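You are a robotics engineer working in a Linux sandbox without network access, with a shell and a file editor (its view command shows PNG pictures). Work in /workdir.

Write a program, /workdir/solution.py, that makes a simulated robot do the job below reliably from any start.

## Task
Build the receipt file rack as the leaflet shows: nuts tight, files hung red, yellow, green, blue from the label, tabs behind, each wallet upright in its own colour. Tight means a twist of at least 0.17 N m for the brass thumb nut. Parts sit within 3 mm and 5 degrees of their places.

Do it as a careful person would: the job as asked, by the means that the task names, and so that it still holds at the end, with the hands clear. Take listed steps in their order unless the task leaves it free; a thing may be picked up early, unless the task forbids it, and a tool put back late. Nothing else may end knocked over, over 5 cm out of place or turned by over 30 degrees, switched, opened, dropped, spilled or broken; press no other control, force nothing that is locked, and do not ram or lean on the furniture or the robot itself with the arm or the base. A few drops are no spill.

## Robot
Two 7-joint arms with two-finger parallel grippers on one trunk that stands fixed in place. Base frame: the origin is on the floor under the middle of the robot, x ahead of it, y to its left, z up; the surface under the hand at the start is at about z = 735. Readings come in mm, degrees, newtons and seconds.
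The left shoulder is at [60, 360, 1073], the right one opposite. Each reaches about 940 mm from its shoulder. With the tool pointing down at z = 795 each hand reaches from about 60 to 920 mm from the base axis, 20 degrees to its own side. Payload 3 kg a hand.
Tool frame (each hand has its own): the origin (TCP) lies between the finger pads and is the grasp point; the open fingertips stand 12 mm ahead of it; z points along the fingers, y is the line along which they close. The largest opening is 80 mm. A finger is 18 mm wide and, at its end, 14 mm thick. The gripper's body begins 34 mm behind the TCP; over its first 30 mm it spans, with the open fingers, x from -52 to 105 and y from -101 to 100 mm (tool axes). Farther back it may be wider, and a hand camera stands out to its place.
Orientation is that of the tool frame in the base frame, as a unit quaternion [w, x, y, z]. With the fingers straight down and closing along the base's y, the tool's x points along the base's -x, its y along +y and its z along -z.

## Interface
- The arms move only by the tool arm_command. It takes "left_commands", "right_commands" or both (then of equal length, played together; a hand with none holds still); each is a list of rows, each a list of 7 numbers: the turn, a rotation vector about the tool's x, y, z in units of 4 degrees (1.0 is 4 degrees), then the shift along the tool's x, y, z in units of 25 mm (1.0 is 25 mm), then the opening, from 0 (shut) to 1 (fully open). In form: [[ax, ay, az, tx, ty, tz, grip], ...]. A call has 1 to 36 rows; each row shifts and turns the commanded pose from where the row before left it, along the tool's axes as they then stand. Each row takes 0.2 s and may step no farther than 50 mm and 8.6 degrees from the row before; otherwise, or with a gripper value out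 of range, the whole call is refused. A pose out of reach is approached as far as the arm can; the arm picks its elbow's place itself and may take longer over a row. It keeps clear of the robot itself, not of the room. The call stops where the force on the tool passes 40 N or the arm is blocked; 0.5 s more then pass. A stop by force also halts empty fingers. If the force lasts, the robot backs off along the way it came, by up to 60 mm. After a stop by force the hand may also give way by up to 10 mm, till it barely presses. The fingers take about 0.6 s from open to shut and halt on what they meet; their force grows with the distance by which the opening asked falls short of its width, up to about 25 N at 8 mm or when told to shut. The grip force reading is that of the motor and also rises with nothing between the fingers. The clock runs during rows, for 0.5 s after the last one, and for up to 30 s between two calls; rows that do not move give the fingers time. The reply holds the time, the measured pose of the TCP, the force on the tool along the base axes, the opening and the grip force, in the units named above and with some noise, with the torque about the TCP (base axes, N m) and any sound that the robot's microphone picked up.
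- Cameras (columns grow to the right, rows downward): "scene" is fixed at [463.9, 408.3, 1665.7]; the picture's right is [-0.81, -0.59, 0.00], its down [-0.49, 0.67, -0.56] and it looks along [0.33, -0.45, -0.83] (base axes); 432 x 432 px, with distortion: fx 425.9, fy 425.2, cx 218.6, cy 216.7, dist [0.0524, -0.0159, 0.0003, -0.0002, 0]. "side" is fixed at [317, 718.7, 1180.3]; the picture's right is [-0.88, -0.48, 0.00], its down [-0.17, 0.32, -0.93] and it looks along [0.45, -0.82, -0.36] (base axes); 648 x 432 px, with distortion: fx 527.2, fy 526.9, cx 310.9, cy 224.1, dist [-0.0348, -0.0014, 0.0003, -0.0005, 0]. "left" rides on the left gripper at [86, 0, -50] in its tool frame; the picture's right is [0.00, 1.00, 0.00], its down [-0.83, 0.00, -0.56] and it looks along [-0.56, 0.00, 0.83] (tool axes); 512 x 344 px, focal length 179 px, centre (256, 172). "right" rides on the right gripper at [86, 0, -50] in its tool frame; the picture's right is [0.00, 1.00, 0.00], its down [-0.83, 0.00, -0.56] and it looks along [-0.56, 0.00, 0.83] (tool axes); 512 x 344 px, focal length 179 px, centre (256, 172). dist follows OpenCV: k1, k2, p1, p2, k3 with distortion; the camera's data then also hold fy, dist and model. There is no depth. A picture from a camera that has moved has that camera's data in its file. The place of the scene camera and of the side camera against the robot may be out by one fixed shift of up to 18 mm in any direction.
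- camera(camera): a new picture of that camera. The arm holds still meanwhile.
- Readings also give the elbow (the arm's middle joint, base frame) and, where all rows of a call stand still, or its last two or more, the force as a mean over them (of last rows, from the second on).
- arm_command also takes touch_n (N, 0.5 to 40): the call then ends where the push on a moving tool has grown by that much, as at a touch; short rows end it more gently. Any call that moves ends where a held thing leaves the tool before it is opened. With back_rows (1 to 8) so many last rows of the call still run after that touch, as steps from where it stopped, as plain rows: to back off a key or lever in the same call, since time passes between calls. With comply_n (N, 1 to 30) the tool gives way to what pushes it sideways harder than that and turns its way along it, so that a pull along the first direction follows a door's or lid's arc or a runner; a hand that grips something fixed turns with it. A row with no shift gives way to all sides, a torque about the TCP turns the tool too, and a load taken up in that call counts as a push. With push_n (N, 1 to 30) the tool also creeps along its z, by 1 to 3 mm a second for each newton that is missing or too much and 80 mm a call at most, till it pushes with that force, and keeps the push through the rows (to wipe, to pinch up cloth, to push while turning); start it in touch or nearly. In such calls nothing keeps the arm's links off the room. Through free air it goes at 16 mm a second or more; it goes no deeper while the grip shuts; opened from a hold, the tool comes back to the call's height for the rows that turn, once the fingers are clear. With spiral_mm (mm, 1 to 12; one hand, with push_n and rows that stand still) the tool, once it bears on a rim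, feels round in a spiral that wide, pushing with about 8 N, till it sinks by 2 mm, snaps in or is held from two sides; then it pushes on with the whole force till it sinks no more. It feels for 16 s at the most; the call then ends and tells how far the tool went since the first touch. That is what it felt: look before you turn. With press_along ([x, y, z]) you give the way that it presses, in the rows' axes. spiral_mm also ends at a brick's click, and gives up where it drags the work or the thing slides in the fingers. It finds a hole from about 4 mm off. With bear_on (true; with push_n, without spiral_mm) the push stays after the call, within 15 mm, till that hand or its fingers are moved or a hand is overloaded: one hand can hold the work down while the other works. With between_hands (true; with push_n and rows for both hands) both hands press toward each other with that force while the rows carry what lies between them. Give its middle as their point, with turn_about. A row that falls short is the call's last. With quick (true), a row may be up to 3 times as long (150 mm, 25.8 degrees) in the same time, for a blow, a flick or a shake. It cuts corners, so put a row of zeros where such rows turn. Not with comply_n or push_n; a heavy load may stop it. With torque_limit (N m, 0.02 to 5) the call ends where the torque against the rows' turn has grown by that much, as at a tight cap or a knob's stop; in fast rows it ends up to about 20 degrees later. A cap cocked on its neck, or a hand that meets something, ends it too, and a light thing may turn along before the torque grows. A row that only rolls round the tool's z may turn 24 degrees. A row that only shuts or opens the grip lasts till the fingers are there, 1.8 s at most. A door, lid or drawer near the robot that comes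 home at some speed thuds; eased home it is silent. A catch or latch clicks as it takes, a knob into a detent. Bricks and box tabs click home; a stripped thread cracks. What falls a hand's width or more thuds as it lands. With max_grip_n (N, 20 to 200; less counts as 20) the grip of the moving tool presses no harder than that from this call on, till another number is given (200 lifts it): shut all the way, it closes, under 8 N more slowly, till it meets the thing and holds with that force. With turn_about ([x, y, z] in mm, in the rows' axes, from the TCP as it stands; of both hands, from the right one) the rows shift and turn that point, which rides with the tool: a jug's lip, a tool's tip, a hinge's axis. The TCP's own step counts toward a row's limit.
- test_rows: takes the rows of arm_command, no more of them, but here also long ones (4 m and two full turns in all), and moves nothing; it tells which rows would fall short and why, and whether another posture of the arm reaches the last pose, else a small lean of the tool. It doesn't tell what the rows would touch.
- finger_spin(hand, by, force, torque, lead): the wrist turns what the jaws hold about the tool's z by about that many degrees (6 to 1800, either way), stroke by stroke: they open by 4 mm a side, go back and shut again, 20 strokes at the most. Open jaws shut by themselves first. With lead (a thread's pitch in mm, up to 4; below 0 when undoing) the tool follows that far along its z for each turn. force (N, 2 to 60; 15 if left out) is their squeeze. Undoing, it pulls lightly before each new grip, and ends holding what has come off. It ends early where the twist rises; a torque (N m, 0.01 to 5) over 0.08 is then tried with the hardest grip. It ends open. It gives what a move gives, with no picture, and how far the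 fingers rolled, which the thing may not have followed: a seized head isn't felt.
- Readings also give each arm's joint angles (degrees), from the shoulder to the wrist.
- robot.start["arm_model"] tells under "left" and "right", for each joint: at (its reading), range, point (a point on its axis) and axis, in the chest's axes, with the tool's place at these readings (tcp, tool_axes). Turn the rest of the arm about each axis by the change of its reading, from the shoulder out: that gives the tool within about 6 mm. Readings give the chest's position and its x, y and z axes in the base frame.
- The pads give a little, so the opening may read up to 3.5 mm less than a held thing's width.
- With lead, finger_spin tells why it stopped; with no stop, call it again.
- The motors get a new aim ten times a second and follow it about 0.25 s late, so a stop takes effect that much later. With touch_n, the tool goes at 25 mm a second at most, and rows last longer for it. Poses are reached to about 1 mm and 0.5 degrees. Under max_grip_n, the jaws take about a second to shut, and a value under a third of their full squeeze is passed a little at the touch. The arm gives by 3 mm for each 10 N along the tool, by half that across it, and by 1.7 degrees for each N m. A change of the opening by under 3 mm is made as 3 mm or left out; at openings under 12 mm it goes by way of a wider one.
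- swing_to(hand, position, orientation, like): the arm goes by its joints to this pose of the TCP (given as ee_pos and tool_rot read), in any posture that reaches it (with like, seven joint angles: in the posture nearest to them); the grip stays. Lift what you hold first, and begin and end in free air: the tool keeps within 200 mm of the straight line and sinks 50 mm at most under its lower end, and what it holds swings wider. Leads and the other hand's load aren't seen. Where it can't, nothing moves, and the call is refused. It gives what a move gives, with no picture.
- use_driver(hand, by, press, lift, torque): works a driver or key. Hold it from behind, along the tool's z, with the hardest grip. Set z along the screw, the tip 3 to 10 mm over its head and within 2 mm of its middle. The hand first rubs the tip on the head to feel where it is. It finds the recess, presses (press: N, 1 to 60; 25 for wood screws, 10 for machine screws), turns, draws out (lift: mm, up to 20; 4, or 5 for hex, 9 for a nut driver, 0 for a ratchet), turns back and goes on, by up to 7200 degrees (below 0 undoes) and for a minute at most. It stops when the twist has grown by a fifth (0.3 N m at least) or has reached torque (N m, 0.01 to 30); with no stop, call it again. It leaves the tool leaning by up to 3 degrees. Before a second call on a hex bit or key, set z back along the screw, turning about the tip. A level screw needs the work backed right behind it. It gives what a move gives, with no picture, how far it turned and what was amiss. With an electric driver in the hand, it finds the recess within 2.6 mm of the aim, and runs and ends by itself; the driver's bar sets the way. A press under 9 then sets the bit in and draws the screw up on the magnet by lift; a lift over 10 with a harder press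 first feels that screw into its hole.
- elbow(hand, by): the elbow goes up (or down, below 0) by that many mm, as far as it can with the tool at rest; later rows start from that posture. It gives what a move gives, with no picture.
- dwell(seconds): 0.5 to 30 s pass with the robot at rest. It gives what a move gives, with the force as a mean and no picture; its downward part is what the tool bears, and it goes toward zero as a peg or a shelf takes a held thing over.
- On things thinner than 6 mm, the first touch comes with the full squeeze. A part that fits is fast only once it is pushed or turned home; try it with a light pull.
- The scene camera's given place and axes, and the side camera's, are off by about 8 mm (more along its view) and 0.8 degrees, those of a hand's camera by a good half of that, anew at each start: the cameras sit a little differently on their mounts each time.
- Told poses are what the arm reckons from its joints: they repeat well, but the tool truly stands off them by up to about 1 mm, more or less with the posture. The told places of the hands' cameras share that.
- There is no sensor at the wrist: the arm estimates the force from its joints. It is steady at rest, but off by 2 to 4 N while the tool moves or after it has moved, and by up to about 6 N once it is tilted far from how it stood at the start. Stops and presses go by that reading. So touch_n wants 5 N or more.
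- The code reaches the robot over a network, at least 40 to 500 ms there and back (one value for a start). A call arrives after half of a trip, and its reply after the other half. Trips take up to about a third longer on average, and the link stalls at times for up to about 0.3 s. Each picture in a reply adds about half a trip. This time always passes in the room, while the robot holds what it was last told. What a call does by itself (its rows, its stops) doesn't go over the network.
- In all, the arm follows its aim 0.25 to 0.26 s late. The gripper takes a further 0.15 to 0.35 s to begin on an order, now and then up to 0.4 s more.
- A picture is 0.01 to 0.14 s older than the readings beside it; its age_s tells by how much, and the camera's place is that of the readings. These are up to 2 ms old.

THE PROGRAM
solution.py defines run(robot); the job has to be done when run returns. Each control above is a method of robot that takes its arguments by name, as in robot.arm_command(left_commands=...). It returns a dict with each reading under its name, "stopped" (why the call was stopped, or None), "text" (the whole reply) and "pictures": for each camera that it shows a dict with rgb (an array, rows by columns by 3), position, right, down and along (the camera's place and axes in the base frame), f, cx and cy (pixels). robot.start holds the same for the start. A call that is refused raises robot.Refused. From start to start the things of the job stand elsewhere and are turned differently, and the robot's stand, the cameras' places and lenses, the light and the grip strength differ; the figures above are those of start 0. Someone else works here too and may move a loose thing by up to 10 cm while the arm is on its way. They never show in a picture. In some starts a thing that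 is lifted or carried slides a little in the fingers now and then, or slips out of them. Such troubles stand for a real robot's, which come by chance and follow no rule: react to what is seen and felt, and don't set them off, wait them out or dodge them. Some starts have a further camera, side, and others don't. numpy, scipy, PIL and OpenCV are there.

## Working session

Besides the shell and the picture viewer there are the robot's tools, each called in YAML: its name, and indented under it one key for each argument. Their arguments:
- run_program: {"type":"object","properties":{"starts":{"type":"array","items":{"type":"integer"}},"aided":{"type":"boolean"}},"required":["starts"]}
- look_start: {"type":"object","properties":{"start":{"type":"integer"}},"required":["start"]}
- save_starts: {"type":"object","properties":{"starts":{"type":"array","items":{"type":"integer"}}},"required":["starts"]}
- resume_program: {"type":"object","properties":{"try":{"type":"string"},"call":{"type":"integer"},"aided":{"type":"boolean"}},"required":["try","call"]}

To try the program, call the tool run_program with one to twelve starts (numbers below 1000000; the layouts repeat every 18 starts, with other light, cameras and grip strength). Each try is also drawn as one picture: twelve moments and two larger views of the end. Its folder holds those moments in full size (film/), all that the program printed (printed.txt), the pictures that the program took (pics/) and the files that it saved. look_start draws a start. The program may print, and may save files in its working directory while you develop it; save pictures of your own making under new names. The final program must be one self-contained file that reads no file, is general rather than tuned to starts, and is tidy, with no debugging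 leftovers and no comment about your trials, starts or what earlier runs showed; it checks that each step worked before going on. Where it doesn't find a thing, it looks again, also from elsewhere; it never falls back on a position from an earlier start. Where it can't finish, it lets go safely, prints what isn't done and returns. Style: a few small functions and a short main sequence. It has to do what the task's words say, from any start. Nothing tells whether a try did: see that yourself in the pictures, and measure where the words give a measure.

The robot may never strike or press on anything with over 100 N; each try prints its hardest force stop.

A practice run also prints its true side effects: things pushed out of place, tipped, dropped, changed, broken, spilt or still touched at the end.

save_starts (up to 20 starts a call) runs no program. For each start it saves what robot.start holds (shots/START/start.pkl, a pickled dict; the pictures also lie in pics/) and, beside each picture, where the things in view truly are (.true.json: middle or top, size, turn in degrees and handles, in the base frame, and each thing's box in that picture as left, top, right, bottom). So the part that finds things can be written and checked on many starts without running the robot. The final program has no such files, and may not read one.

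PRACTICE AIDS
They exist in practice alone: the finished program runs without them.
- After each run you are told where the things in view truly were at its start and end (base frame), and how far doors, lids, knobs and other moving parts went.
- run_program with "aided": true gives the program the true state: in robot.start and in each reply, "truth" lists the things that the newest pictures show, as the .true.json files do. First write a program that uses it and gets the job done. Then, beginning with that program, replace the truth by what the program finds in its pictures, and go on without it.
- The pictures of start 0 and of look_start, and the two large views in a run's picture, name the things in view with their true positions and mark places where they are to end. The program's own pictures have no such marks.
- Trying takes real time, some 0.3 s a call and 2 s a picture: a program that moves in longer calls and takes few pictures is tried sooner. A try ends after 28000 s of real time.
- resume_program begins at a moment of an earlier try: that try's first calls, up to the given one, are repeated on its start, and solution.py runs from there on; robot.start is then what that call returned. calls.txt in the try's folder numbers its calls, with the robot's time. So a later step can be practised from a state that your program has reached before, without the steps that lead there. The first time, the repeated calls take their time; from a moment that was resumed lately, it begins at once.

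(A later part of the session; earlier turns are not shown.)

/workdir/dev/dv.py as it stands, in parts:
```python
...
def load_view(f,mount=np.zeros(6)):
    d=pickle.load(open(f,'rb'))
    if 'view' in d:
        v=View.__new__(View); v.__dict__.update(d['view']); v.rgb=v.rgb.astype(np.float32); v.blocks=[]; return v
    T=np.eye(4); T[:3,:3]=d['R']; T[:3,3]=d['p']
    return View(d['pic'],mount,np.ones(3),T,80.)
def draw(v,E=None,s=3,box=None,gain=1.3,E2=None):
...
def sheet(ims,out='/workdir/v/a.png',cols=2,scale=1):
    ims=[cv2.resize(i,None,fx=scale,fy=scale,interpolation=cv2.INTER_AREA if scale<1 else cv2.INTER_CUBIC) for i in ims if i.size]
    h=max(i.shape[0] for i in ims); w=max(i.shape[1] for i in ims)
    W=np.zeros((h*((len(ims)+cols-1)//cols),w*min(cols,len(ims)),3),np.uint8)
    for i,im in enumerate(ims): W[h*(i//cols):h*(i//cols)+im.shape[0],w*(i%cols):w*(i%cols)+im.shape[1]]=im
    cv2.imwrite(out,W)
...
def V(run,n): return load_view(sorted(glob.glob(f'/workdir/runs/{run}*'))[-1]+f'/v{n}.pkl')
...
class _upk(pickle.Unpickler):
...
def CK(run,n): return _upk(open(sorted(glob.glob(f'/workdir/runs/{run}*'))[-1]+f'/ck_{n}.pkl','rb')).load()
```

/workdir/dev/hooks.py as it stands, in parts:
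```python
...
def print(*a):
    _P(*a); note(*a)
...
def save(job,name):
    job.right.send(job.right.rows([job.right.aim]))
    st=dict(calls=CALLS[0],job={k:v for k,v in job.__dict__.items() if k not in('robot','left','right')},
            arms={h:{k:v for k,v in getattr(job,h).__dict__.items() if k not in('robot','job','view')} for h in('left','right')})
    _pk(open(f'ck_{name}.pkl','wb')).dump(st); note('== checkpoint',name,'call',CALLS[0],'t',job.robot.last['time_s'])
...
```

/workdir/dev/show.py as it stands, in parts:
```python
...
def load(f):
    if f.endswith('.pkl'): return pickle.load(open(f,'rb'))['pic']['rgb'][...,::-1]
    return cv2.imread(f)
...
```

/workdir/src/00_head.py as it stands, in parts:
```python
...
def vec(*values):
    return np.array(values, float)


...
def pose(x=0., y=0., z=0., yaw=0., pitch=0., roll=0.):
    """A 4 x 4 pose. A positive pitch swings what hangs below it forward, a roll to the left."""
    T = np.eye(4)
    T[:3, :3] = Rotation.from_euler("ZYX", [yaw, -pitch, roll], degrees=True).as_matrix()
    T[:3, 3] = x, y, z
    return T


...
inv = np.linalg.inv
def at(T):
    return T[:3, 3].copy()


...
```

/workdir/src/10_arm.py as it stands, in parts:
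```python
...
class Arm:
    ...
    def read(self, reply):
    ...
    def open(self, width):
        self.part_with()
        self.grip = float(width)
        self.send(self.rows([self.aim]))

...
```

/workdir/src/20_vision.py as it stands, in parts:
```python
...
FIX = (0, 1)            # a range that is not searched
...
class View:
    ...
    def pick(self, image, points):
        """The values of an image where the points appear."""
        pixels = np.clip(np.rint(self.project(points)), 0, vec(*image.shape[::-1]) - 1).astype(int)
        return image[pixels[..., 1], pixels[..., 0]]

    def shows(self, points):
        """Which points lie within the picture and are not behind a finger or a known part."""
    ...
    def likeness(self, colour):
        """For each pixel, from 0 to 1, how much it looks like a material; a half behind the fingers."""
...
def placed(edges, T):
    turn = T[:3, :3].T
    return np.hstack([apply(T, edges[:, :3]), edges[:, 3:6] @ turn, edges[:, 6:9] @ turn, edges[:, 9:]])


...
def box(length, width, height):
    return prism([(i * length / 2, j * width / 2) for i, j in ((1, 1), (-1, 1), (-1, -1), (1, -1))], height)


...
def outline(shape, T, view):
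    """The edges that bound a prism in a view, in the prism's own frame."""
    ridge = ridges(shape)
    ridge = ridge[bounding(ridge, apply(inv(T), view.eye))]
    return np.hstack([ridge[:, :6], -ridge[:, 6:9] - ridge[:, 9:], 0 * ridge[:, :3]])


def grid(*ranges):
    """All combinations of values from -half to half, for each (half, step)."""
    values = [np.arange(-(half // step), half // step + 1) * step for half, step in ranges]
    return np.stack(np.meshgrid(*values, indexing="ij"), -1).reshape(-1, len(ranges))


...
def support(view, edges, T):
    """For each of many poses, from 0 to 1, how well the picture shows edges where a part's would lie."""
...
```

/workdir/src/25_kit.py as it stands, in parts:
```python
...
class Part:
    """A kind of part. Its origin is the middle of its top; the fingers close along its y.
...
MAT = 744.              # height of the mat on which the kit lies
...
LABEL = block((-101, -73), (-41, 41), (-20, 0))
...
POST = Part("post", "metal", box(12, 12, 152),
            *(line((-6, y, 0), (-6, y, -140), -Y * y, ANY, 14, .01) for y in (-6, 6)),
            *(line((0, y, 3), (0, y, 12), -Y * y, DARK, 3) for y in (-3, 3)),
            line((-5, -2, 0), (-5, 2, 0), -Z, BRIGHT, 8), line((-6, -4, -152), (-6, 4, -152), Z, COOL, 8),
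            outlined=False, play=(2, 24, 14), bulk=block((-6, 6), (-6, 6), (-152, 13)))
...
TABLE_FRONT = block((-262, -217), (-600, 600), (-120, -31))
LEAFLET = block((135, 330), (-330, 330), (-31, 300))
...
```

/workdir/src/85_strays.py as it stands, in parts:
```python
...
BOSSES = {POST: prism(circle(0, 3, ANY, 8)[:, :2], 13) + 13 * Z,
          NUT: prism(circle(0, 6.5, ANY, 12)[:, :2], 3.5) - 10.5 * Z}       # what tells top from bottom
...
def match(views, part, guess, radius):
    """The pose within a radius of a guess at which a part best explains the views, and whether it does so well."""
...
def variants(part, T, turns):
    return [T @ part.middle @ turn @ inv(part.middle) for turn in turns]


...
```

View /workdir/runs/040_start3/film.png

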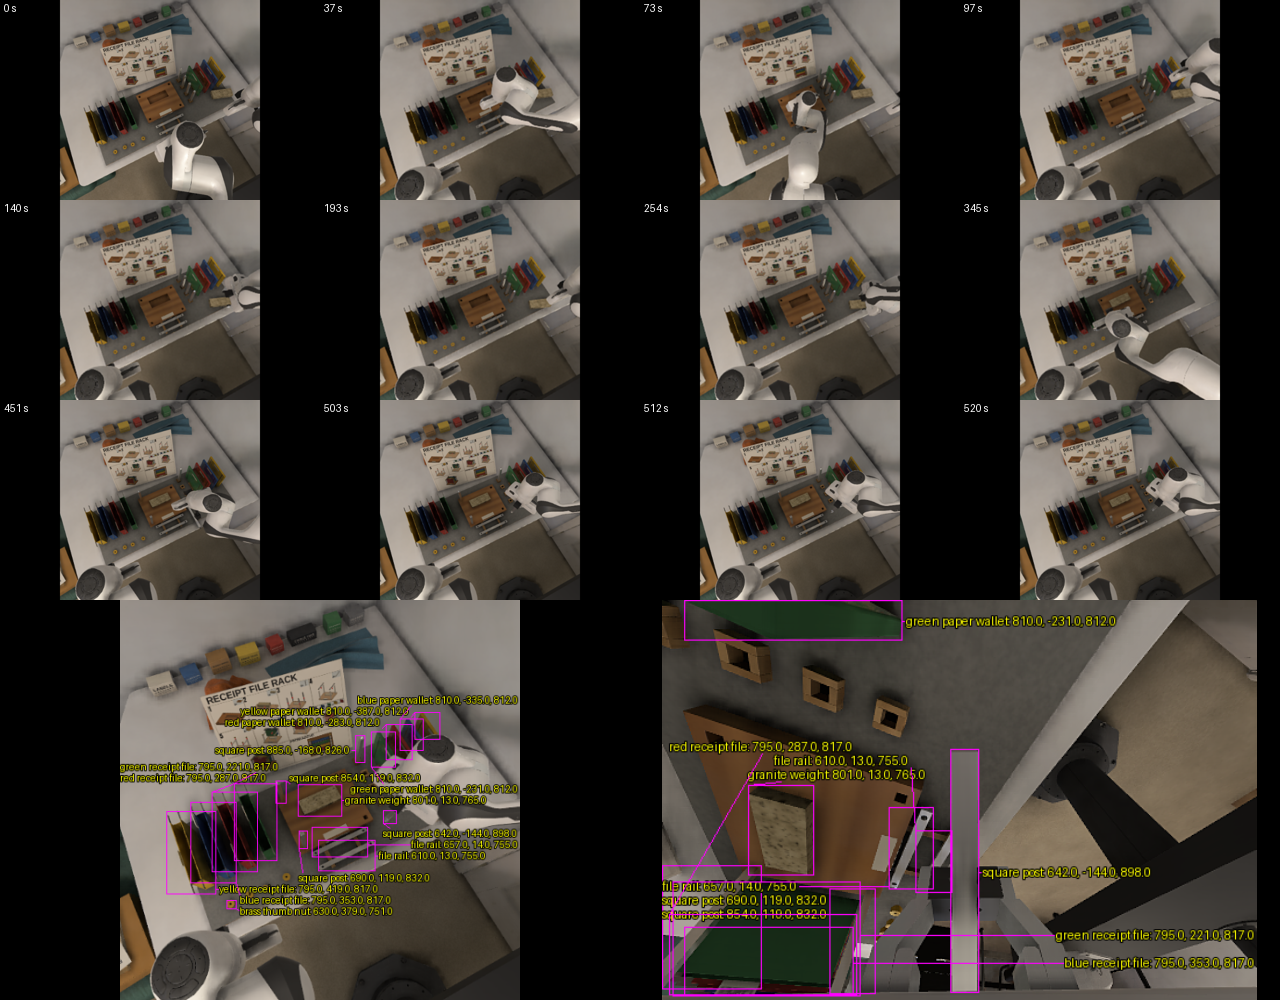

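```bash
cd /workdir && cat dev/env.py dev/dv.py dev/pics.py; cat > dev/elb.py <<'EOF'
import sys,glob,re,numpy as np
YB={0:-86,2:-86,4:-36,12:-36,13:-36,16:-36,17:-36,8:64}
for d in sorted(sum([glob.glob(f'/workdir/runs/{p}*') for p in sys.argv[1:]],[])):
    try: L=open(d+'/elbow.txt').read().split('\n')
    except: continue
    yb=YB.get(int(d.split('start')[1])%18,14)
    lean={int(re.match(r'\[(\d+)',l)[1]) for l in open(d+'/log.txt') if 'leant' in l}
    free=[];hit=[]
    for l in L:
        m=re.match(r'(\d+) r \[(.*?)\] elbow \[(.*?)\]',l)
        if m:
            e=np.array(m[3].split(),float); (hit if int(m[1]) in lean else free).append((e[1]-yb,int(m[1]),e[0],e[2]))
    print(d.split('/')[-1],yb,'free',sorted(free)[:2],'hit',[h[:2] for h in sorted(hit)[::-1][:4]])
EOF
python3 dev/elb.py 03 04 | sed 's/np.float64//g'
```

```text
import glob as _g
for _f in sorted(_g.glob('/workdir/src/*.py'))+['/workdir/dev/dv.py']:
    exec(compile(open(_f).read(),_f,'exec'))
# dev helpers (appended after the src files)
import pickle, os, sys, glob
np.set_printoptions(precision=2,suppress=True,linewidth=200)
def load_view(f,mount=np.zeros(6)):
    d=pickle.load(open(f,'rb'))
    if 'view' in d:
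        v=View.__new__(View); v.__dict__.update(d['view']); v.rgb=v.rgb.astype(np.float32); v.blocks=[]; return v
    T=np.eye(4); T[:3,:3]=d['R']; T[:3,3]=d['p']
    return View(d['pic'],mount,np.ones(3),T,80.)
def draw(v,E=None,s=3,box=None,gain=1.3,E2=None):
    im=cv2.resize(np.clip(v.rgb[...,::-1]*gain,0,255).astype(np.uint8),None,fx=s,fy=s,interpolation=cv2.INTER_CUBIC)
    for F,col in ((E,(0,255,255)),(E2,(255,0,255))):
        if F is None: continue
        u=v.project(F[:,:3]); ok=v.shows(F[:,:3])
        for p,o in zip(u,ok):
            if np.abs(p).max()<2000: cv2.circle(im,tuple(int(round(c*16)) for c in (p+.5)*s-.5),16,col if o else (0,0,255),-1,cv2.LINE_AA,4)
    if box is not None:
        u=v.project(E[:,:3])
        lo=(np.clip(u.min(0)-box,0,None).astype(int)*s).astype(int); hi=((u.max(0)+box).astype(int)*s).astype(int)
        im=im[lo[1]:hi[1],lo[0]:hi[0]]
    return np.ascontiguousarray(im[::-1,::-1])
def sheet(ims,out='/workdir/v/a.png',cols=2,scale=1):
    ims=[cv2.resize(i,None,fx=scale,fy=scale,interpolation=cv2.INTER_AREA if scale<1 else cv2.INTER_CUBIC) for i in ims if i.size]
    h=max(i.shape[0] for i in ims); w=max(i.shape[1] for i in ims)
    W=np.zeros((h*((len(ims)+cols-1)//cols),w*min(cols,len(ims)),3),np.uint8)
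    for i,im in enumerate(ims): W[h*(i//cols):h*(i//cols)+im.shape[0],w*(i%cols):w*(i%cols)+im.shape[1]]=im
    cv2.imwrite(out,W)
def six(T):
    a=Rotation.from_matrix(T[:3,:3]).as_euler('ZYX',degrees=True)
    return np.r_[at(T),a[0],-a[1],a[2]]
def note(*a): print(*[np.round(x,2) if isinstance(x,(float,np.floating,np.ndarray)) else x for x in a])
def V(run,n): return load_view(sorted(glob.glob(f'/workdir/runs/{run}*'))[-1]+f'/v{n}.pkl')
class _pk(pickle.Pickler):
    def persistent_id(s,o): return o.name if isinstance(o,Part) else None
class _upk(pickle.Unpickler):
    def persistent_load(s,n):
        L=[p for g in list(globals().values()) for p in (g.values() if isinstance(g,dict) else g if isinstance(g,list) else [g]) if isinstance(p,Part)]
        return [p for p in L if p.name==n][0]
def CK(run,n): return _upk(open(sorted(glob.glob(f'/workdir/runs/{run}*'))[-1]+f'/ck_{n}.pkl','rb')).load()
import sys
exec(open('/workdir/dev/env.py').read())
run=sorted(glob.glob('/workdir/runs/'+sys.argv[1]+'*'))[-1]
ims=[]
for n in sys.argv[2:]:
    im=draw(load_view(f'{run}/v{n}.pkl'),s=1,gain=1.4); cv2.putText(im,n,(4,16),0,.5,(0,255,255)); ims.append(im)
sheet(ims,cols=2 if len(ims) in(2,4) else 3,scale=1 if len(ims)>4 else 1.3 if len(ims)>1 else 2)
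030_start3 14 free [((-395.0), 527, (30.0), (1398.0)), ((-395.0), 566, (31.0), (1398.0))] hit []
031_start3 14 free [((-395.0), 527, (30.0), (1398.0)), ((-395.0), 563, (31.0), (1398.0))] hit []
032_start3 14 free [((-360.0), 707, (183.0), (1375.0)), ((-360.0), 708, (183.0), (1375.0))] hit []
033_start3 14 free [((-395.0), 527, (28.0), (1397.0)), ((-395.0), 563, (30.0), (1398.0))] hit []
034_start3 14 free [((-395.0), 527, (30.0), (1398.0)), ((-395.0), 547, (31.0), (1398.0))] hit []
035_start3 14 free [((-395.0), 527, (30.0), (1398.0)), ((-395.0), 564, (31.0), (1398.0))] hit []
036_start0 -86 free [((-425.0), 97, (49.0), (1363.0)), ((-425.0), 98, (46.0), (1362.0))] hit []
036_start1 14 free [((-428.0), 517, (304.0), (1283.0)), ((-427.0), 518, (306.0), (1281.0))] hit []
036_start2 -86 free [((-329.0), 110, (34.0), (1394.0)), ((-328.0), 111, (35.0), (1394.0))] hit []
036_start4 -36 free [((-494.0), 73, (261.0), (1266.0)), ((-494.0), 74, (261.0), (1266.0))] hit []
036_start5 14 free [((-401.0), 68, (361.0), (1196.0)), ((-370.0), 1, (29.0), (1398.0))] hit []
036_start8 64 free [((-427.0), 1, (29.0), (1398.0)), ((-427.0), 23, (30.0), (1398.0))] hit []
037_start18 -86 free [((-427.0), 97, (48.0), (1361.0)), ((-427.0), 98, (46.0), (1361.0))] hit []
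037_start20 -86 free [((-324.0), 132, (31.0), (1394.0)), ((-324.0), 824, (296.0), (1293.0))] hit []
037_start22 -36 free [((-492.0), 74, (263.0), (1267.0)), ((-491.0), 73, (263.0), (1267.0))] hit []
037_start23 14 free [((-396.0), 68, (362.0), (1195.0)), ((-376.0), 1, (30.0), (1398.0))] hit []
037_start24 14 free [((-405.0), 492, (298.0), (1295.0)), ((-404.0), 493, (300.0), (1293.0))] hit []
037_start25 14 free [((-394.0), 68, (361.0), (1199.0)), ((-369.0), 1, (29.0), (1398.0))] hit []
037_start26 64 free [((-430.0), 1, (30.0), (1398.0)), ((-430.0), 23, (30.0), (1398.0))] hit []
037_start27 14 free [((-415.0), 100, (33.0), (1396.0)), ((-415.0), 101, (31.0), (1396.0))] hit []
037_start28 14 free [((-488.0), 75, (291.0), (1273.0)), ((-488.0), 76, (291.0), (1273.0))] hit []
037_start30 -36 free [((-363.0), 108, (32.0), (1396.0)), ((-363.0), 126, (31.0), (1396.0))] hit []
038_start0 -86 free [((-489.0), 3, (160.0), (1297.0)), ((-475.0), 22, (58.0), (1331.0))] hit [((-493.0), 4)]
039_start36 -86 free [((-342.0), 63, (289.0), (1296.0)), ((-342.0), 64, (289.0), (1296.0))] hit []
039_start37 14 free [((-393.0), 68, (361.0), (1199.0)), ((-389.0), 110, (285.0), (1309.0))] hit []
039_start38 -86 free [((-373.0), 177, (288.0), (1285.0)), ((-373.0), 178, (288.0), (1285.0))] hit []
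039_start39 14 free [((-479.0), 79, (38.0), (1381.0)), ((-468.0), 141, (37.0), (1385.0))] hit [((-446.0), 78), ((-493.0), 77), ((-493.0), 72), ((-493.0), 69)]
039_start40 -36 free [((-495.0), 75, (247.0), (1280.0)), ((-495.0), 80, (247.0), (1280.0))] hit [((-495.0), 72)]
039_start41 14 free [((-402.0), 110, (289.0), (1305.0)), ((-401.0), 109, (301.0), (1292.0))] hit []
039_start42 14 free [((-381.0), 60, (211.0), (1362.0)), ((-381.0), 61, (211.0), (1362.0))] hit []
039_start43 14 free [((-393.0), 68, (360.0), (1200.0)), ((-390.0), 103, (254.0), (1336.0))] hit []
039_start44 64 free [((-427.0), 162, (243.0), (1344.0)), ((-427.0), 163, (243.0), (1344.0))] hit []
039_start45 14 free [((-379.0), 188, (239.0), (1346.0)), ((-379.0), 189, (239.0), (1346.0))] hit []
040_start0 -86 free [((-352.0), 213, (33.0), (1389.0)), ((-324.0), 96, (292.0), (1297.0))] hit []
040_start22 -36 free [((-453.0), 142, (45.0), (1372.0)), ((-453.0), 143, (43.0), (1373.0))] hit []
040_start3 14 free [((-521.0), 361, (324.0), (1198.0)), ((-489.0), 251, (39.0), (1378.0))] hit [((-175.0), 156), ((-484.0), 247), ((-486.0), 243), ((-487.0), 116)]
040_start4 -36 free [((-497.0), 330, (50.0), (1350.0)), ((-495.0), 248, (263.0), (1264.0))] hit [((-491.0), 326), ((-501.0), 325), ((-501.0), 322)]
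040_start5 14 free [((-400.0), 104, (29.0), (1397.0)), ((-396.0), 179, (32.0), (1398.0))] hit []
040_start8 64 free [((-427.0), 1, (29.0), (1398.0)), ((-427.0), 23, (30.0), (1398.0))] hit []
```

```bash
cd /workdir && grep "match" runs/040_start8/log.txt | head -4; grep "match" runs/040_start22/log.txt | head -2; python3 - <<'EOF'
exec(open('/workdir/dev/env.py').read())
from PIL import Image
ims=[]
for r,ns in (('040_start3',(321,327,330,333)),('040_start8',(139,142,145)),('040_start22',(191,194))):
    for n in ns:
        try: ims.append(np.clip(V(r,n).rgb,0,255).astype(np.uint8))
        except Exception as e: print(r,n,e)
while len(ims)%3: ims.append(ims[0]*0)
Image.fromarray(np.vstack([np.hstack(ims[i:i+3]) for i in range(0,len(ims),3)])).save('v/a.png')
EOF
```

```text
[136] match post [130, 133, 136] [ 716.76  -22.08  773.21 -178.03   69.68   89.05] 1.0 0.94 0.81
[145] match post [139, 142, 145, 130, 133, 136] [ 717.86  -21.65  769.87 -178.4    68.07   89.57] 0.96 0.9 0.78
[158] match post [152, 155, 158] [ 717.19  -21.74  772.43 -179.11  -24.18   90.01] 1.0 0.94 0.83
[167] match post [161, 164, 167, 152, 155, 158] [ 717.64  -21.69  772.18 -179.03  -25.95   89.69] 0.97 0.9 0.74
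[188] match post [182, 185, 188] [ 768.53 -119.91  773.33   -1.18  -67.07   88.77] 1.0 0.93 0.85
[197] match post [191, 194, 197, 182, 185, 188] [ 769.62 -119.89  772.63    0.78  -55.74   90.72] 0.96 0.88 0.7
```

View /workdir/v/a.png

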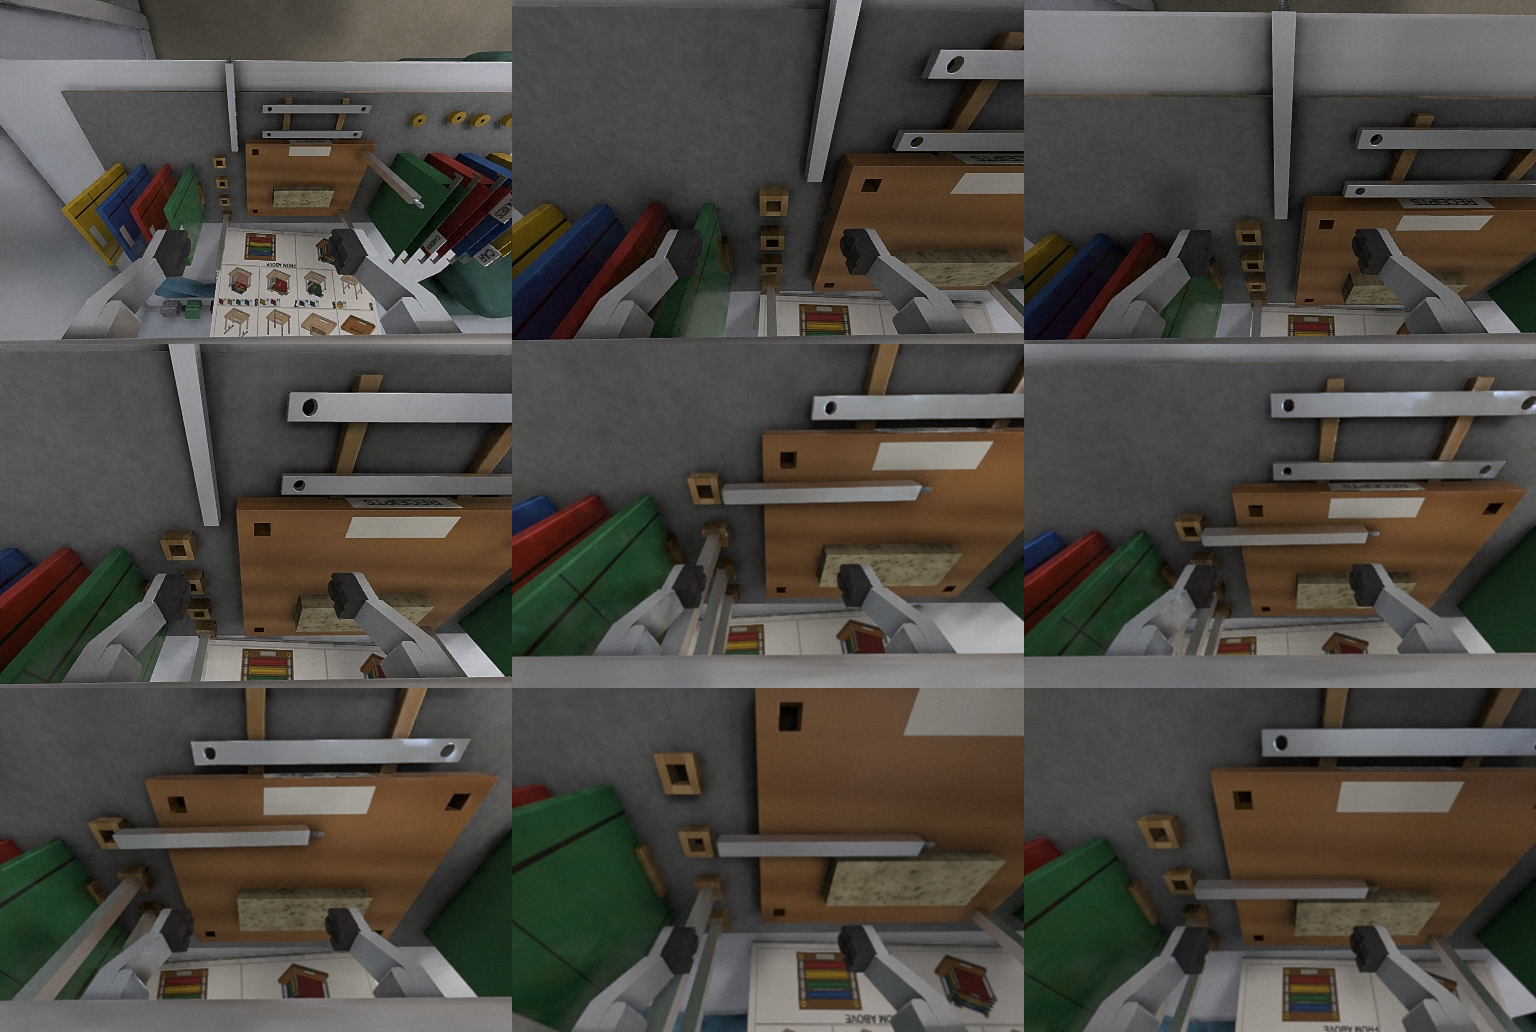

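```bash
cd /workdir && python3 - <<'EOF'
exec(open('/workdir/dev/env.py').read())
ims=[]
for r,ns,c,f in (('040_start8',(139,142,145),(714,-21.5,772),[ 717.86 ,-21.65 ,769.87,-178.4,68.07,89.57]),('040_start22',(191,194,197),(767,-118.5,772),[ 769.62,-119.89,772.63,0.78,-55.74,90.72])):
    for n in ns:
        v=V(r,n); T=pose(*c,0,0,-90)@inv(POST.middle); F=pose(*f)@inv(POST.middle)
        E=placed(np.vstack([outline(POST.shape,T,v),outline(BOSSES[POST],T,v)]),T)
        ims.append(draw(v,E,s=3,box=14,gain=1.4,E2=placed(outline(POST.shape,F,v),F)))
sheet(ims,cols=2)
EOF
```

```text
(no output)
```

View /workdir/v/a.png

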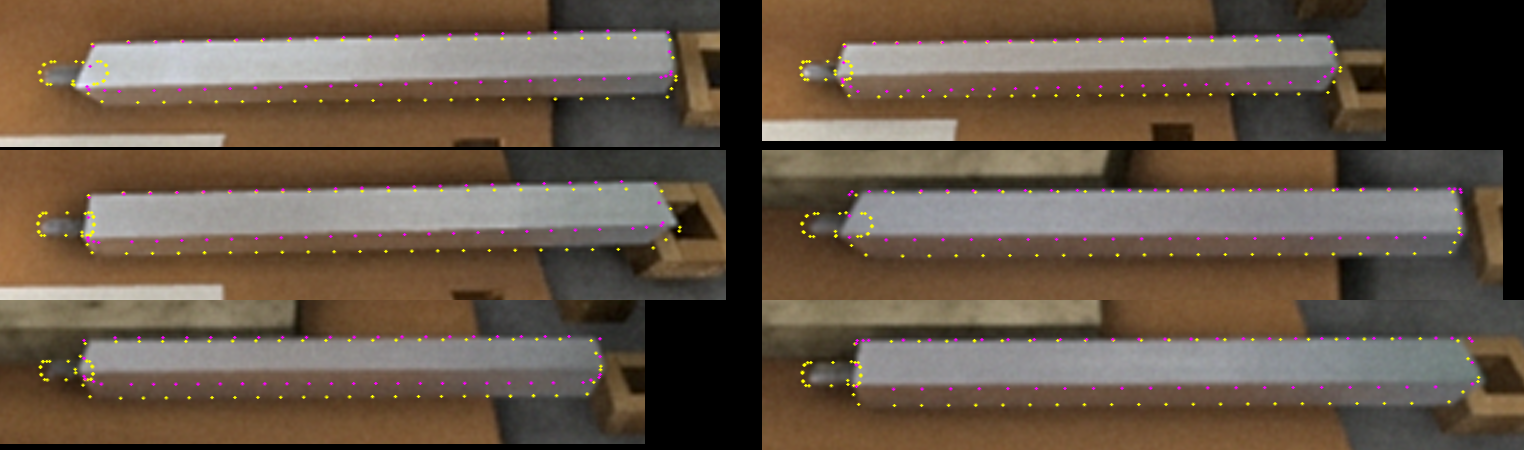

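```bash
cd /workdir && python3 - <<'EOF'
exec(open('/workdir/dev/env.py').read())
ims=[]
r='040_start3'; J=CK(r,6)['job']
for n in (318,321,324,327,330,333):
    v=V(r,n); T=pose(618.5,-134,750,0,-90,0)@inv(POST.middle); F=pose(668.35,-135.13,750.16,-95.3,89.72,95.27)@inv(POST.middle)
    v.blocks=[(LEAFLET,J['kit']),(TABLE_FRONT,J['kit']),(LABEL,J['base'])]
    E=placed(np.vstack([outline(POST.shape,T,v),outline(BOSSES[POST],T,v)]),T)
    E2=placed(outline(POST.shape,F,v),F)
    ims.append(draw(v,E,s=1,gain=1.4,E2=E2))
    ims.append(cv2.cvtColor((255*v.likeness('metal')).astype(np.uint8)[::-1,::-1].copy(),cv2.COLOR_GRAY2BGR))
sheet(ims,cols=4,scale=.8)
EOF
```

```text
(no output)
```

View /workdir/v/a.png

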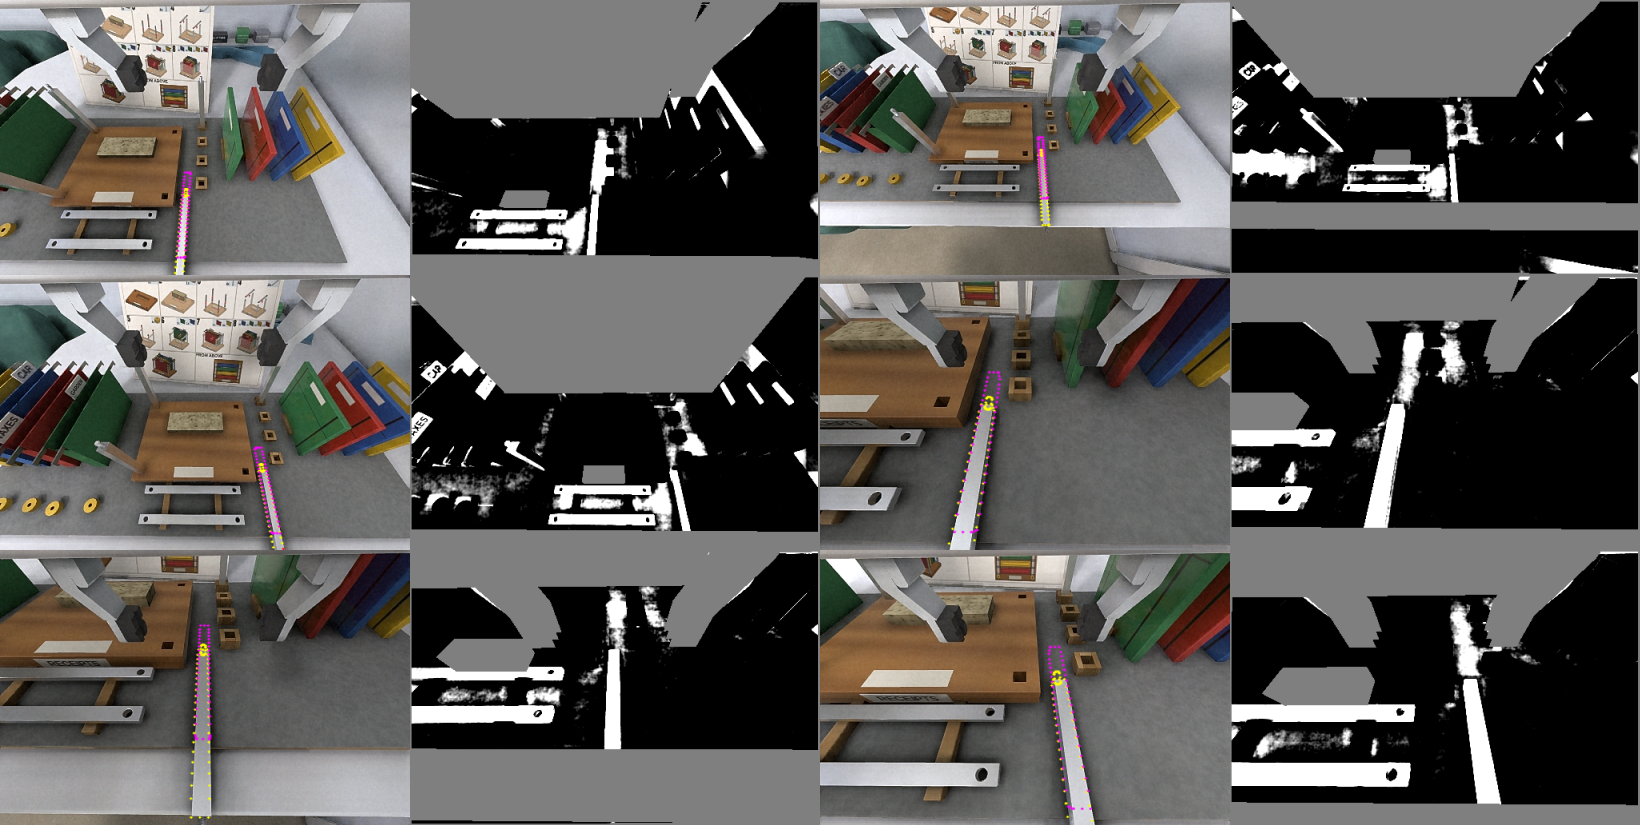

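```bash
cd /workdir && grep -v "^\[[0-9]*\]   [lr] \|REPORT\|locate\|checkpoint\|\] base" runs/040_start4/log.txt | cut -c1-200 | sed -n 3,80p; awk '$1>=128 && $1<=146' runs/040_start22/elbow.txt | tail -5
```

```text
[112] sight weight 112 [ 1.51  0.58  1.18 -0.08  0.27 -0.2 ] 0.82
[122] weight high 0.16
[128] post 128 [-0.4  -0.57 -0.11  0.02] 0.8
[136] sight post 136 [-0.06 -0.03  0.12 -0.02  0.14  0.37] 0.94
[139] post rest 0.43
[148] post 148 [1.17 0.31 0.22 0.03] 1.0
[156] sight post 156 [-0.06  0.89  0.39  0.   -0.13 -0.22] 0.98
[160] post rest 0.66
[169] post 169 [-0.28 -0.51 -0.08 -0.07] 0.61
[169] the near left post: no post stands where one was expected
[169]   where take_post:893 <- set_post:927 <- attempt:1503
[170] TRUTH [([854.0, 68.0, 832.0], -90.0, 0), ([775.0, -218.0, 826.0], -90.0, 0), ([830.0, -218.0, 826.0], -90.0, 0), ([885.0, -218.0, 826.0], -90.0, 0)]
[182] match post [176, 179, 182] [ 775.9  -218.04  823.23   82.97   -0.04   -0.3 ] 0.81 0.56 0.77
[191] match post [185, 188, 191, 176, 179, 182] [ 775.59 -218.27  825.97   84.43    0.09   -0.16] 0.76 0.56 0.71
[191] boss [np.float64(0.31), np.float64(0.31), np.float64(0.24), np.float64(0.24)] [ 775.36 -218.36  901.97   84.43    0.09   -0.16]
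[191] hunted post [ 775.36 -218.36  901.97   -5.57    0.16    0.09] 0.18
[195] post 195 [-0.25 -0.04 -0.02  0.01] 0.63
[202] sight post 202 [-1.5   0.73 -6.15  0.01  0.84 -0.49] 0.9
[206] post rest -0.02
[214] post 214 [ 2.94 -0.07  0.61 -0.17] 0.72
[218] INJECT post 1 7
[220] LOST post [ 738.98 -169.    943.58    0.08   -0.09   -0.14] 0.0 after 5.1 [-95.3  49.5  47.3]
[220] the near right post: the post slipped out of the fingers
[220]   where send:167 <- _logged:1603 <- glide:176 <- move:181 <- plant_post:904 <- set_post:928 <- attempt:1503
[221] TRUTH [([854.0, 68.0, 832.0], -90.0, 0), ([690.0, 68.0, 832.0], -90.0, 0), ([688.0, -192.0, 750.0], -90.0, 90), ([885.0, -218.0, 826.0], -90.0, 0)]
[233] match post [227, 230, 233] [ 693.49 -191.41  752.89   73.63  -89.     73.5 ] 0.96 0.78 0.78
[242] match post [236, 239, 242, 227, 230, 233] [ 694.76 -191.84  751.42   83.49  -88.01   83.23] 0.99 0.76 0.77
[242] boss [np.float64(0.14), np.float64(0.14), np.float64(0.39), np.float64(0.39)] [ 770.76 -191.51  751.73   83.49  -88.01   83.23]
[242] hunted post [ 618.76 -192.17  751.1   -96.51   88.01   96.77] 90.23
[243] test 16 every row is in reach
[243] transfer right [ 622.84 -192.49  760.95   -1.14   35.21    2.42] [ 690.78 -275.74  891.88  179.89  -55.      0.  ] [ -9.83   0.    -4.12 180.   -55.     0.  ] 860.95
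[260] match post [254, 257, 260] [ 701.51 -275.48  823.89  100.34   -0.13   -0.32] 0.82 0.7 0.76
[269] match post [263, 266, 269, 254, 257, 260] [ 701.33 -275.1   824.02   95.86   -0.02   -0.23] 0.81 0.69 0.81
[269] boss [np.float64(0.35), np.float64(0.35), np.float64(0.22), np.float64(0.22)] [ 701.03 -275.11  900.02   95.86   -0.02   -0.23]
[269] hunted post [ 701.03 -275.11  900.02    5.86    0.23   -0.02] 0.23
[273] post 273 [-0.72  0.28 -0.1   0.03] 0.67
[280] sight post 280 [-1.91  0.9  -3.8   0.01  2.03 -0.12] 0.83
[283]    TEXT the right tool went since the first touch: [0.0, -2.5, -1.3]
[284] post rest -1.15
[292] post 292 [ 3.22 -0.14  0.62 -0.04] 0.7
[299] sight post 299 [ 0.25  0.29  1.49  0.01 -1.55 -0.09] 0.81
[303] post rest 0.98
[316] INJECT rail 2 13
[318] LOST rail [678.46 -80.73 959.48  52.62   0.1   -0.31] 0.0 after 6.1 [ 66.7 -44.8 201.6]
[318] the right rail: the rail slipped out of the fingers
[318]   where send:167 <- _logged:1603 <- glide:176 <- move:181 <- set_rail:962 <- attempt:1503
[319] TRUTH [([644.0, -67.0, 760.0], -108.0, 15), ([657.0, -36.0, 755.0], -90.0, 0)]
[322]    TEXT the right forearm leant on something, up to 52 N
[322] the right rail: the right hand met something on its way
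[322]   where glide:177 <- move:181 <- park:584 <- recover:1448 <- attempt:1502
[323] TRUTH [([644.0, -67.0, 760.0], -108.0, 15), ([657.0, -36.0, 755.0], -90.0, 0)]
[324]    TEXT the right forearm leant on something, up to 30 N
[325]    TEXT the right forearm leant on something, up to 17 N
[326]    TEXT the right forearm leant on something, up to 33 N | hardest press of base, trunk or arm so far: 31 N
[326] the right rail: the right hand met something on its way
[326]   where glide:177 <- move:181 <- park:584 <- recover:1448 <- attempt:1502
[327] TRUTH [([644.0, -67.0, 760.0], -108.0, 15), ([657.0, -36.0, 755.0], -90.0, 0)]
[328]    TEXT hardest press of base, trunk or arm so far: 31 N
[329]    TEXT hardest press of base, trunk or arm so far: 31 N
[330]    TEXT hardest press of base, trunk or arm so far: 31 N
[332]    TEXT hardest press of base, trunk or arm so far: 31 N
[333]    TEXT hardest press of base, trunk or arm so far: 31 N
[335]    TEXT hardest press of base, trunk or arm so far: 31 N
[336]    TEXT hardest press of base, trunk or arm so far: 31 N
[338]    TEXT hardest press of base, trunk or arm so far: 31 N
[339]    TEXT hardest press of base, trunk or arm so far: 31 N
[340] match rail [334, 337, 340] [ 644.75  -66.83  761.39 -107.97   -7.08 -179.68] 0.85 0.69 0.95
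[340] hunted rail [644.62 -67.18 764.36  72.03   7.08  -0.32] 7.08
[341]    TEXT hardest press of base, trunk or arm so far: 31 N
[342] test 8 every row is in reach
[342] transfer right [662.86 -10.8  779.75  72.     2.08  -0.32] [611.18  25.1  765.97  89.89  -5.     0.  ] [60.7   0.    7.97  0.   -5.    0.  ] 840.97
[343]    TEXT hardest press of base, trunk or arm so far: 31 N
[344]    TEXT hardest press of base, trunk or arm so far: 31 N
[345]    TEXT hardest press of base, trunk or arm so far: 31 N
[346]    TEXT hardest press of base, trunk or arm so far: 31 N
[347]    TEXT hardest press of base, trunk or arm so far: 31 N
[348]    TEXT hardest press of base, trunk or arm so far: 31 N
[349]    TEXT hardest press of base, trunk or arm so far: 31 N
141 r [680.  66. 938.  -0.  28.  -0.] elbow [ 207. -140. 1265.] j [ 67.  42. -35.  95.   9.  28.  36.]
142 r [ 480. -350. 1031.    0.    0.    0.] elbow [  45. -489. 1372.] j [ 54. -30. -50. 144. -27.  59.  22.]
143 r [ 480. -351. 1040.   -0.   -0.   -0.] elbow [  43. -489. 1373.] j [ 54. -30. -49. 143. -26.  61.  22.]
145 l [654.  65. 949.  -0.  28.   0.] elbow [ 231.  283. 1340.] j [ 23.  20.   3. 117. -39.  21.  59.]
146 l [654.  65. 901.  -0.  28.   0.] elbow [ 252.  269. 1321.] j [ 26.  26.  -1. 117. -44.  16.  65.]
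```

```bash
cd /workdir && python3 - <<'EOF'
exec(open('/workdir/dev/env.py').read())
import re
def matlevel(v):
    pts=vec(750,0,MAT)+grid((160,6),(500,6),FIX); pts=pts[v.shows(pts)]
    h,s,val=cv2.split(cv2.cvtColor(cv2.GaussianBlur(v.rgb,(0,0),.7),cv2.COLOR_RGB2HSV))
    a=v.pick(val,pts)[v.pick(s,pts)<.2]
    return np.percentile(a,[25,50,75]),val
for r,ns,c,ax in (('040_start8',(130,133,136,139,142,145),(714,-21.5,778),Y),('040_start22',(182,185,188,191,194,197),(767,-118.5,778),Y),('040_start3',(318,321,324,327,330,333),(640,-134,756),X*.6),('040_start4',(227,230,233,236,239,242),(694,-192,756),X)):
    for n in ns:
        v=V(r,n); m,val=matlevel(v)
        p=vec(*c)+np.linspace(-65,65,9)[:,None]*ax
        print(r,n,m.round(0),(v.pick(val,p)/m[1]).round(2))
for d in sorted(glob.glob('runs/039*')):
    for l in open(d+'/log.txt'):
        m=re.match(r'\[\d+\] locate rail (\d+) \[(.*?)\]',l)
        if m:
            v=load_view(f'{d}/v{m[1]}.pkl'); x=np.array(m[2].split(),float); lv,val=matlevel(v)
            print(d,m[1],lv.round(0),(v.pick(val,x[:3]+np.linspace(-65,65,7)[:,None]*Y)/lv[1]).round(2)); break
EOF
```

```text
040_start8 130 [ 64.  82. 103.] [1.66 1.71 1.67 1.66 1.71 1.71 1.71 1.71 1.86]
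040_start8 133 [64. 78. 98.] [1.42 1.5  1.5  1.53 1.53 1.52 1.56 1.55 1.55]
040_start8 136 [49. 71. 86.] [1.76 1.76 1.78 1.82 1.84 1.86 1.84 1.84 1.88]
040_start8 139 [50. 71. 79.] [1.53 1.53 1.57 1.66 1.8  1.91 1.98 2.08 1.99]
040_start8 142 [52. 67. 75.] [1.57 1.59 1.67 1.71 1.75 1.76 1.79 1.87 1.88]
040_start8 145 [49. 69. 82.] [1.55 1.59 1.74 1.74 1.73 1.65 1.64 1.7  1.75]
040_start22 182 [56. 69. 79.] [1.95 2.02 2.09 2.1  2.1  2.07 2.07 2.03 1.95]
040_start22 185 [60. 73. 81.] [1.63 1.64 1.6  1.6  1.61 1.6  1.61 1.63 1.61]
040_start22 188 [57. 69. 80.] [1.81 1.81 1.85 1.85 1.82 1.83 1.82 1.87 1.83]
040_start22 191 [50. 60. 74.] [1.82 1.74 1.71 1.77 1.82 1.89 1.94 1.89 1.88]
040_start22 194 [43. 60. 73.] [1.5  1.62 1.66 1.75 1.72 1.75 1.81 1.83 1.88]
040_start22 197 [44. 57. 74.] [1.66 1.76 1.88 2.02 2.05 2.01 1.9  1.84 1.9 ]
040_start3 318 [57. 77. 86.] [2.15 2.17 2.15 2.16 2.13 2.11 2.05 1.99 1.93]
040_start3 321 [58. 78. 88.] [1.7  1.68 1.67 1.65 1.66 1.62 1.6  1.6  1.57]
040_start3 324 [55. 74. 82.] [1.82 1.84 1.86 1.82 1.83 1.79 1.83 1.77 1.72]
040_start3 327 [47. 60. 71.] [2.6  2.42 2.29 2.16 2.09 2.06 1.96 1.96 1.89]
040_start3 330 [43. 56. 66.] [1.83 1.74 1.76 1.78 1.72 1.72 1.7  1.7  1.74]
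040_start3 333 [54. 71. 84.] [2.18 2.12 2.07 2.01 1.93 1.85 1.83 1.76 1.79]
040_start4 227 [45. 56. 69.] [2.96 2.86 2.69 2.65 2.48 2.39 2.33 2.23 2.17]
040_start4 230 [54. 66. 75.] [1.91 1.9  1.81 1.75 1.72 1.68 1.65 1.62 1.61]
040_start4 233 [47. 59. 70.] [2.13 2.14 2.09 2.11 2.07 1.96 1.94 1.83 1.8 ]
040_start4 236 [48. 62. 73.] [2.36 2.09 1.86 1.7  1.63 1.63 1.64 1.64 1.71]
040_start4 239 [43. 58. 69.] [1.75 1.64 1.63 1.58 1.59 1.56 1.53 1.5  1.54]
040_start4 242 [38. 56. 70.] [2.19 2.07 1.9  1.85 1.77 1.67 1.57 1.54 1.53]
runs/039_start36 84 [ 47.  71. 138.] [1.35 1.48 1.95 2.01 1.95 1.73 1.55]
runs/039_start37 86 [49. 79. 94.] [1.18 1.25 1.32 1.36 1.41 1.4  1.44]
runs/039_start38 95 [ 54.  75. 175.] [1.37 1.43 1.63 1.65 1.48 1.4  1.67]
runs/039_start39 114 [52. 82. 94.] [1.11 1.11 1.28 1.35 1.42 1.42 1.37]
runs/039_start40 117 [ 55.  89. 136.] [1.23 1.43 1.65 1.75 1.77 1.69 1.63]
runs/039_start41 86 [42. 74. 91.] [1.16 1.2  1.54 1.71 1.87 1.96 1.94]
runs/039_start42 96 [51. 84. 98.] [1.11 1.13 1.36 1.47 1.45 1.5  1.66]
runs/039_start43 86 [48. 80. 95.] [0.99 1.05 1.21 1.47 1.28 1.31 1.35]
runs/039_start44 86 [43. 73. 88.] [1.24 1.19 1.27 1.45 1.81 1.58 1.48]
runs/039_start45 86 [38. 64. 75.] [1.19 1.24 1.34 1.54 1.67 1.78 1.69]
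```

```bash
cd /workdir && cat dev/cases.py; cat > dev/t_post.py <<'EOF'
exec(open('/workdir/dev/env.py').read())
import re,time
from multiprocessing import Pool
FACE=Part("post","metal",box(12,1,152))
def cases(pats):
    for d in sorted(sum([glob.glob(f'/workdir/runs/{p}*') for p in pats],[])):
        L=open(d+'/log.txt').read().split('\n'); seen=0
        for i,l in enumerate(L):
            m=re.match(r'\[\d+\] match post \[(.*?)\]',l)
            if m and m[1].count(',')==5 and seen<2:
                ns=eval('['+m[1]+']'); ck=[x for x in L[:i] if 'checkpoint' in x][-1].split()[3]
                seen+=1
                yield d,ns,ck,np.array(re.findall(r'\[(.*?)\]',l)[2].split(),float)
def one(c):
    d,ns,ck,x=c; J=_upk(open(f'{d}/ck_{ck}.pkl','rb')).load()['job']
    views=[load_view(f'{d}/v{n}.pkl') for n in ns]
    tr=pickle.load(open(f'{d}/v{ns[0]}.pkl','rb'))['truth']
    tr=min((t for t in tr if 'post' in t['name']),key=lambda t:np.linalg.norm(np.array(t['centre'])-x[:3])-100*(t['tilt']>5))
    for v in views: v.blocks=[(p.bulk,T) for p,T in J['stock'][1:] if p.colour=='metal']+[(p.bulk,J['base']@T) for p,T in J['fitted'] if p.colour=='metal']+[(LEAFLET,J['kit']),(TABLE_FRONT,J['kit']),(LABEL,J['base'])]
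    T=pose(*x); ax=T[:3,2]
    if abs(ax[2])>.9: return None
    G=pose(*at(T),np.degrees(np.arctan2(ax[1],ax[0])),np.degrees(np.arcsin(ax[2])))@pose(z=6)@pose(0,0,0,0,-90)@pose(yaw=90)@inv(FACE.middle)
    F,ok=match(views,FACE,G,50)
    C=F@FACE.middle; ax=C[:3,2]
    P=pose(*at(C),np.degrees(np.arctan2(ax[1],ax[0])),np.degrees(np.arcsin(ax[2])))@pose(z=-6)@pose(0,0,0,0,-90)@inv(POST.middle)
    out=[]
    for U in variants(POST,P,[pose(),pose(roll=180)]):
        e=at(U@pose(z=-69.5))-tr['centre']
        out.append((e@U[:3,:3]).round(1)); out.append(np.mean([support(v,outline(BOSSES[POST],U,v),U[None]) for v in views[:3]]).round(2))
    return d[-12:],ns[0],tr['centre'],ok,out
if __name__=='__main__':
    note=lambda *a:0
    with Pool(8) as p:
        for r in p.map(one,list(cases(sys.argv[1:]))): print(r)
EOF
nproc; python3 dev/t_post.py 040
```

```text
exec(open('/workdir/dev/env.py').read())
def cases(pat='039'):
    out=[]
    for d in sorted(glob.glob(f'/workdir/runs/{pat}*')):
        if os.path.exists(d+'/cases.pkl'):
            for c in pickle.load(open(d+'/cases.pkl','rb')):
                c['run']=os.path.basename(d); out.append(c)
    return out
2
('s/040_start0', 227, [728.0, -46.0, 772.0], np.True_, [array([ 0.1, -0.1, 11.4]), np.float64(0.14), array([0.1, 0.1, 1.6]), np.float64(0.23)])
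('s/040_start0', 249, [728.0, -46.0, 772.0], np.True_, [array([ 0.5, -0.2,  0.7]), np.float64(0.28), array([ 0.5,  0.2, 12.3]), np.float64(0.15)])
('/040_start22', 191, [767.0, -112.0, 772.0], np.True_, [array([ 0.3, -0. , 14.4]), np.float64(0.25), array([ 0.3,  0. , -1.4]), np.float64(0.37)])
('/040_start22', 213, [767.0, -112.0, 772.0], np.True_, [array([ 0.4,  0.1, 14.5]), np.float64(0.24), array([ 0.4, -0.1, -1.5]), np.float64(0.35)])
('s/040_start3', 327, [612.0, -134.0, 750.0], np.True_, [array([  0.2,   1.1, -52.2]), np.float64(0.11), array([ 0.2, -1.1, 65.2]), np.float64(0.15)])
None
('s/040_start4', 236, [688.0, -192.0, 750.0], np.True_, [array([-0.7, -0.1, 13. ]), np.float64(0.17), array([-0.7,  0.1,  0. ]), np.float64(0.37)])
('s/040_start8', 139, [714.0, -15.0, 772.0], np.True_, [array([ 0.9, -0.9, -0.2]), np.float64(0.43), array([ 0.9,  0.9, 13.2]), np.float64(0.31)])
('s/040_start8', 161, [714.0, -15.0, 772.0], np.True_, [array([ 0.9, -0.9, -0.2]), np.float64(0.37), array([ 0.9,  0.9, 13.2]), np.float64(0.33)])
```

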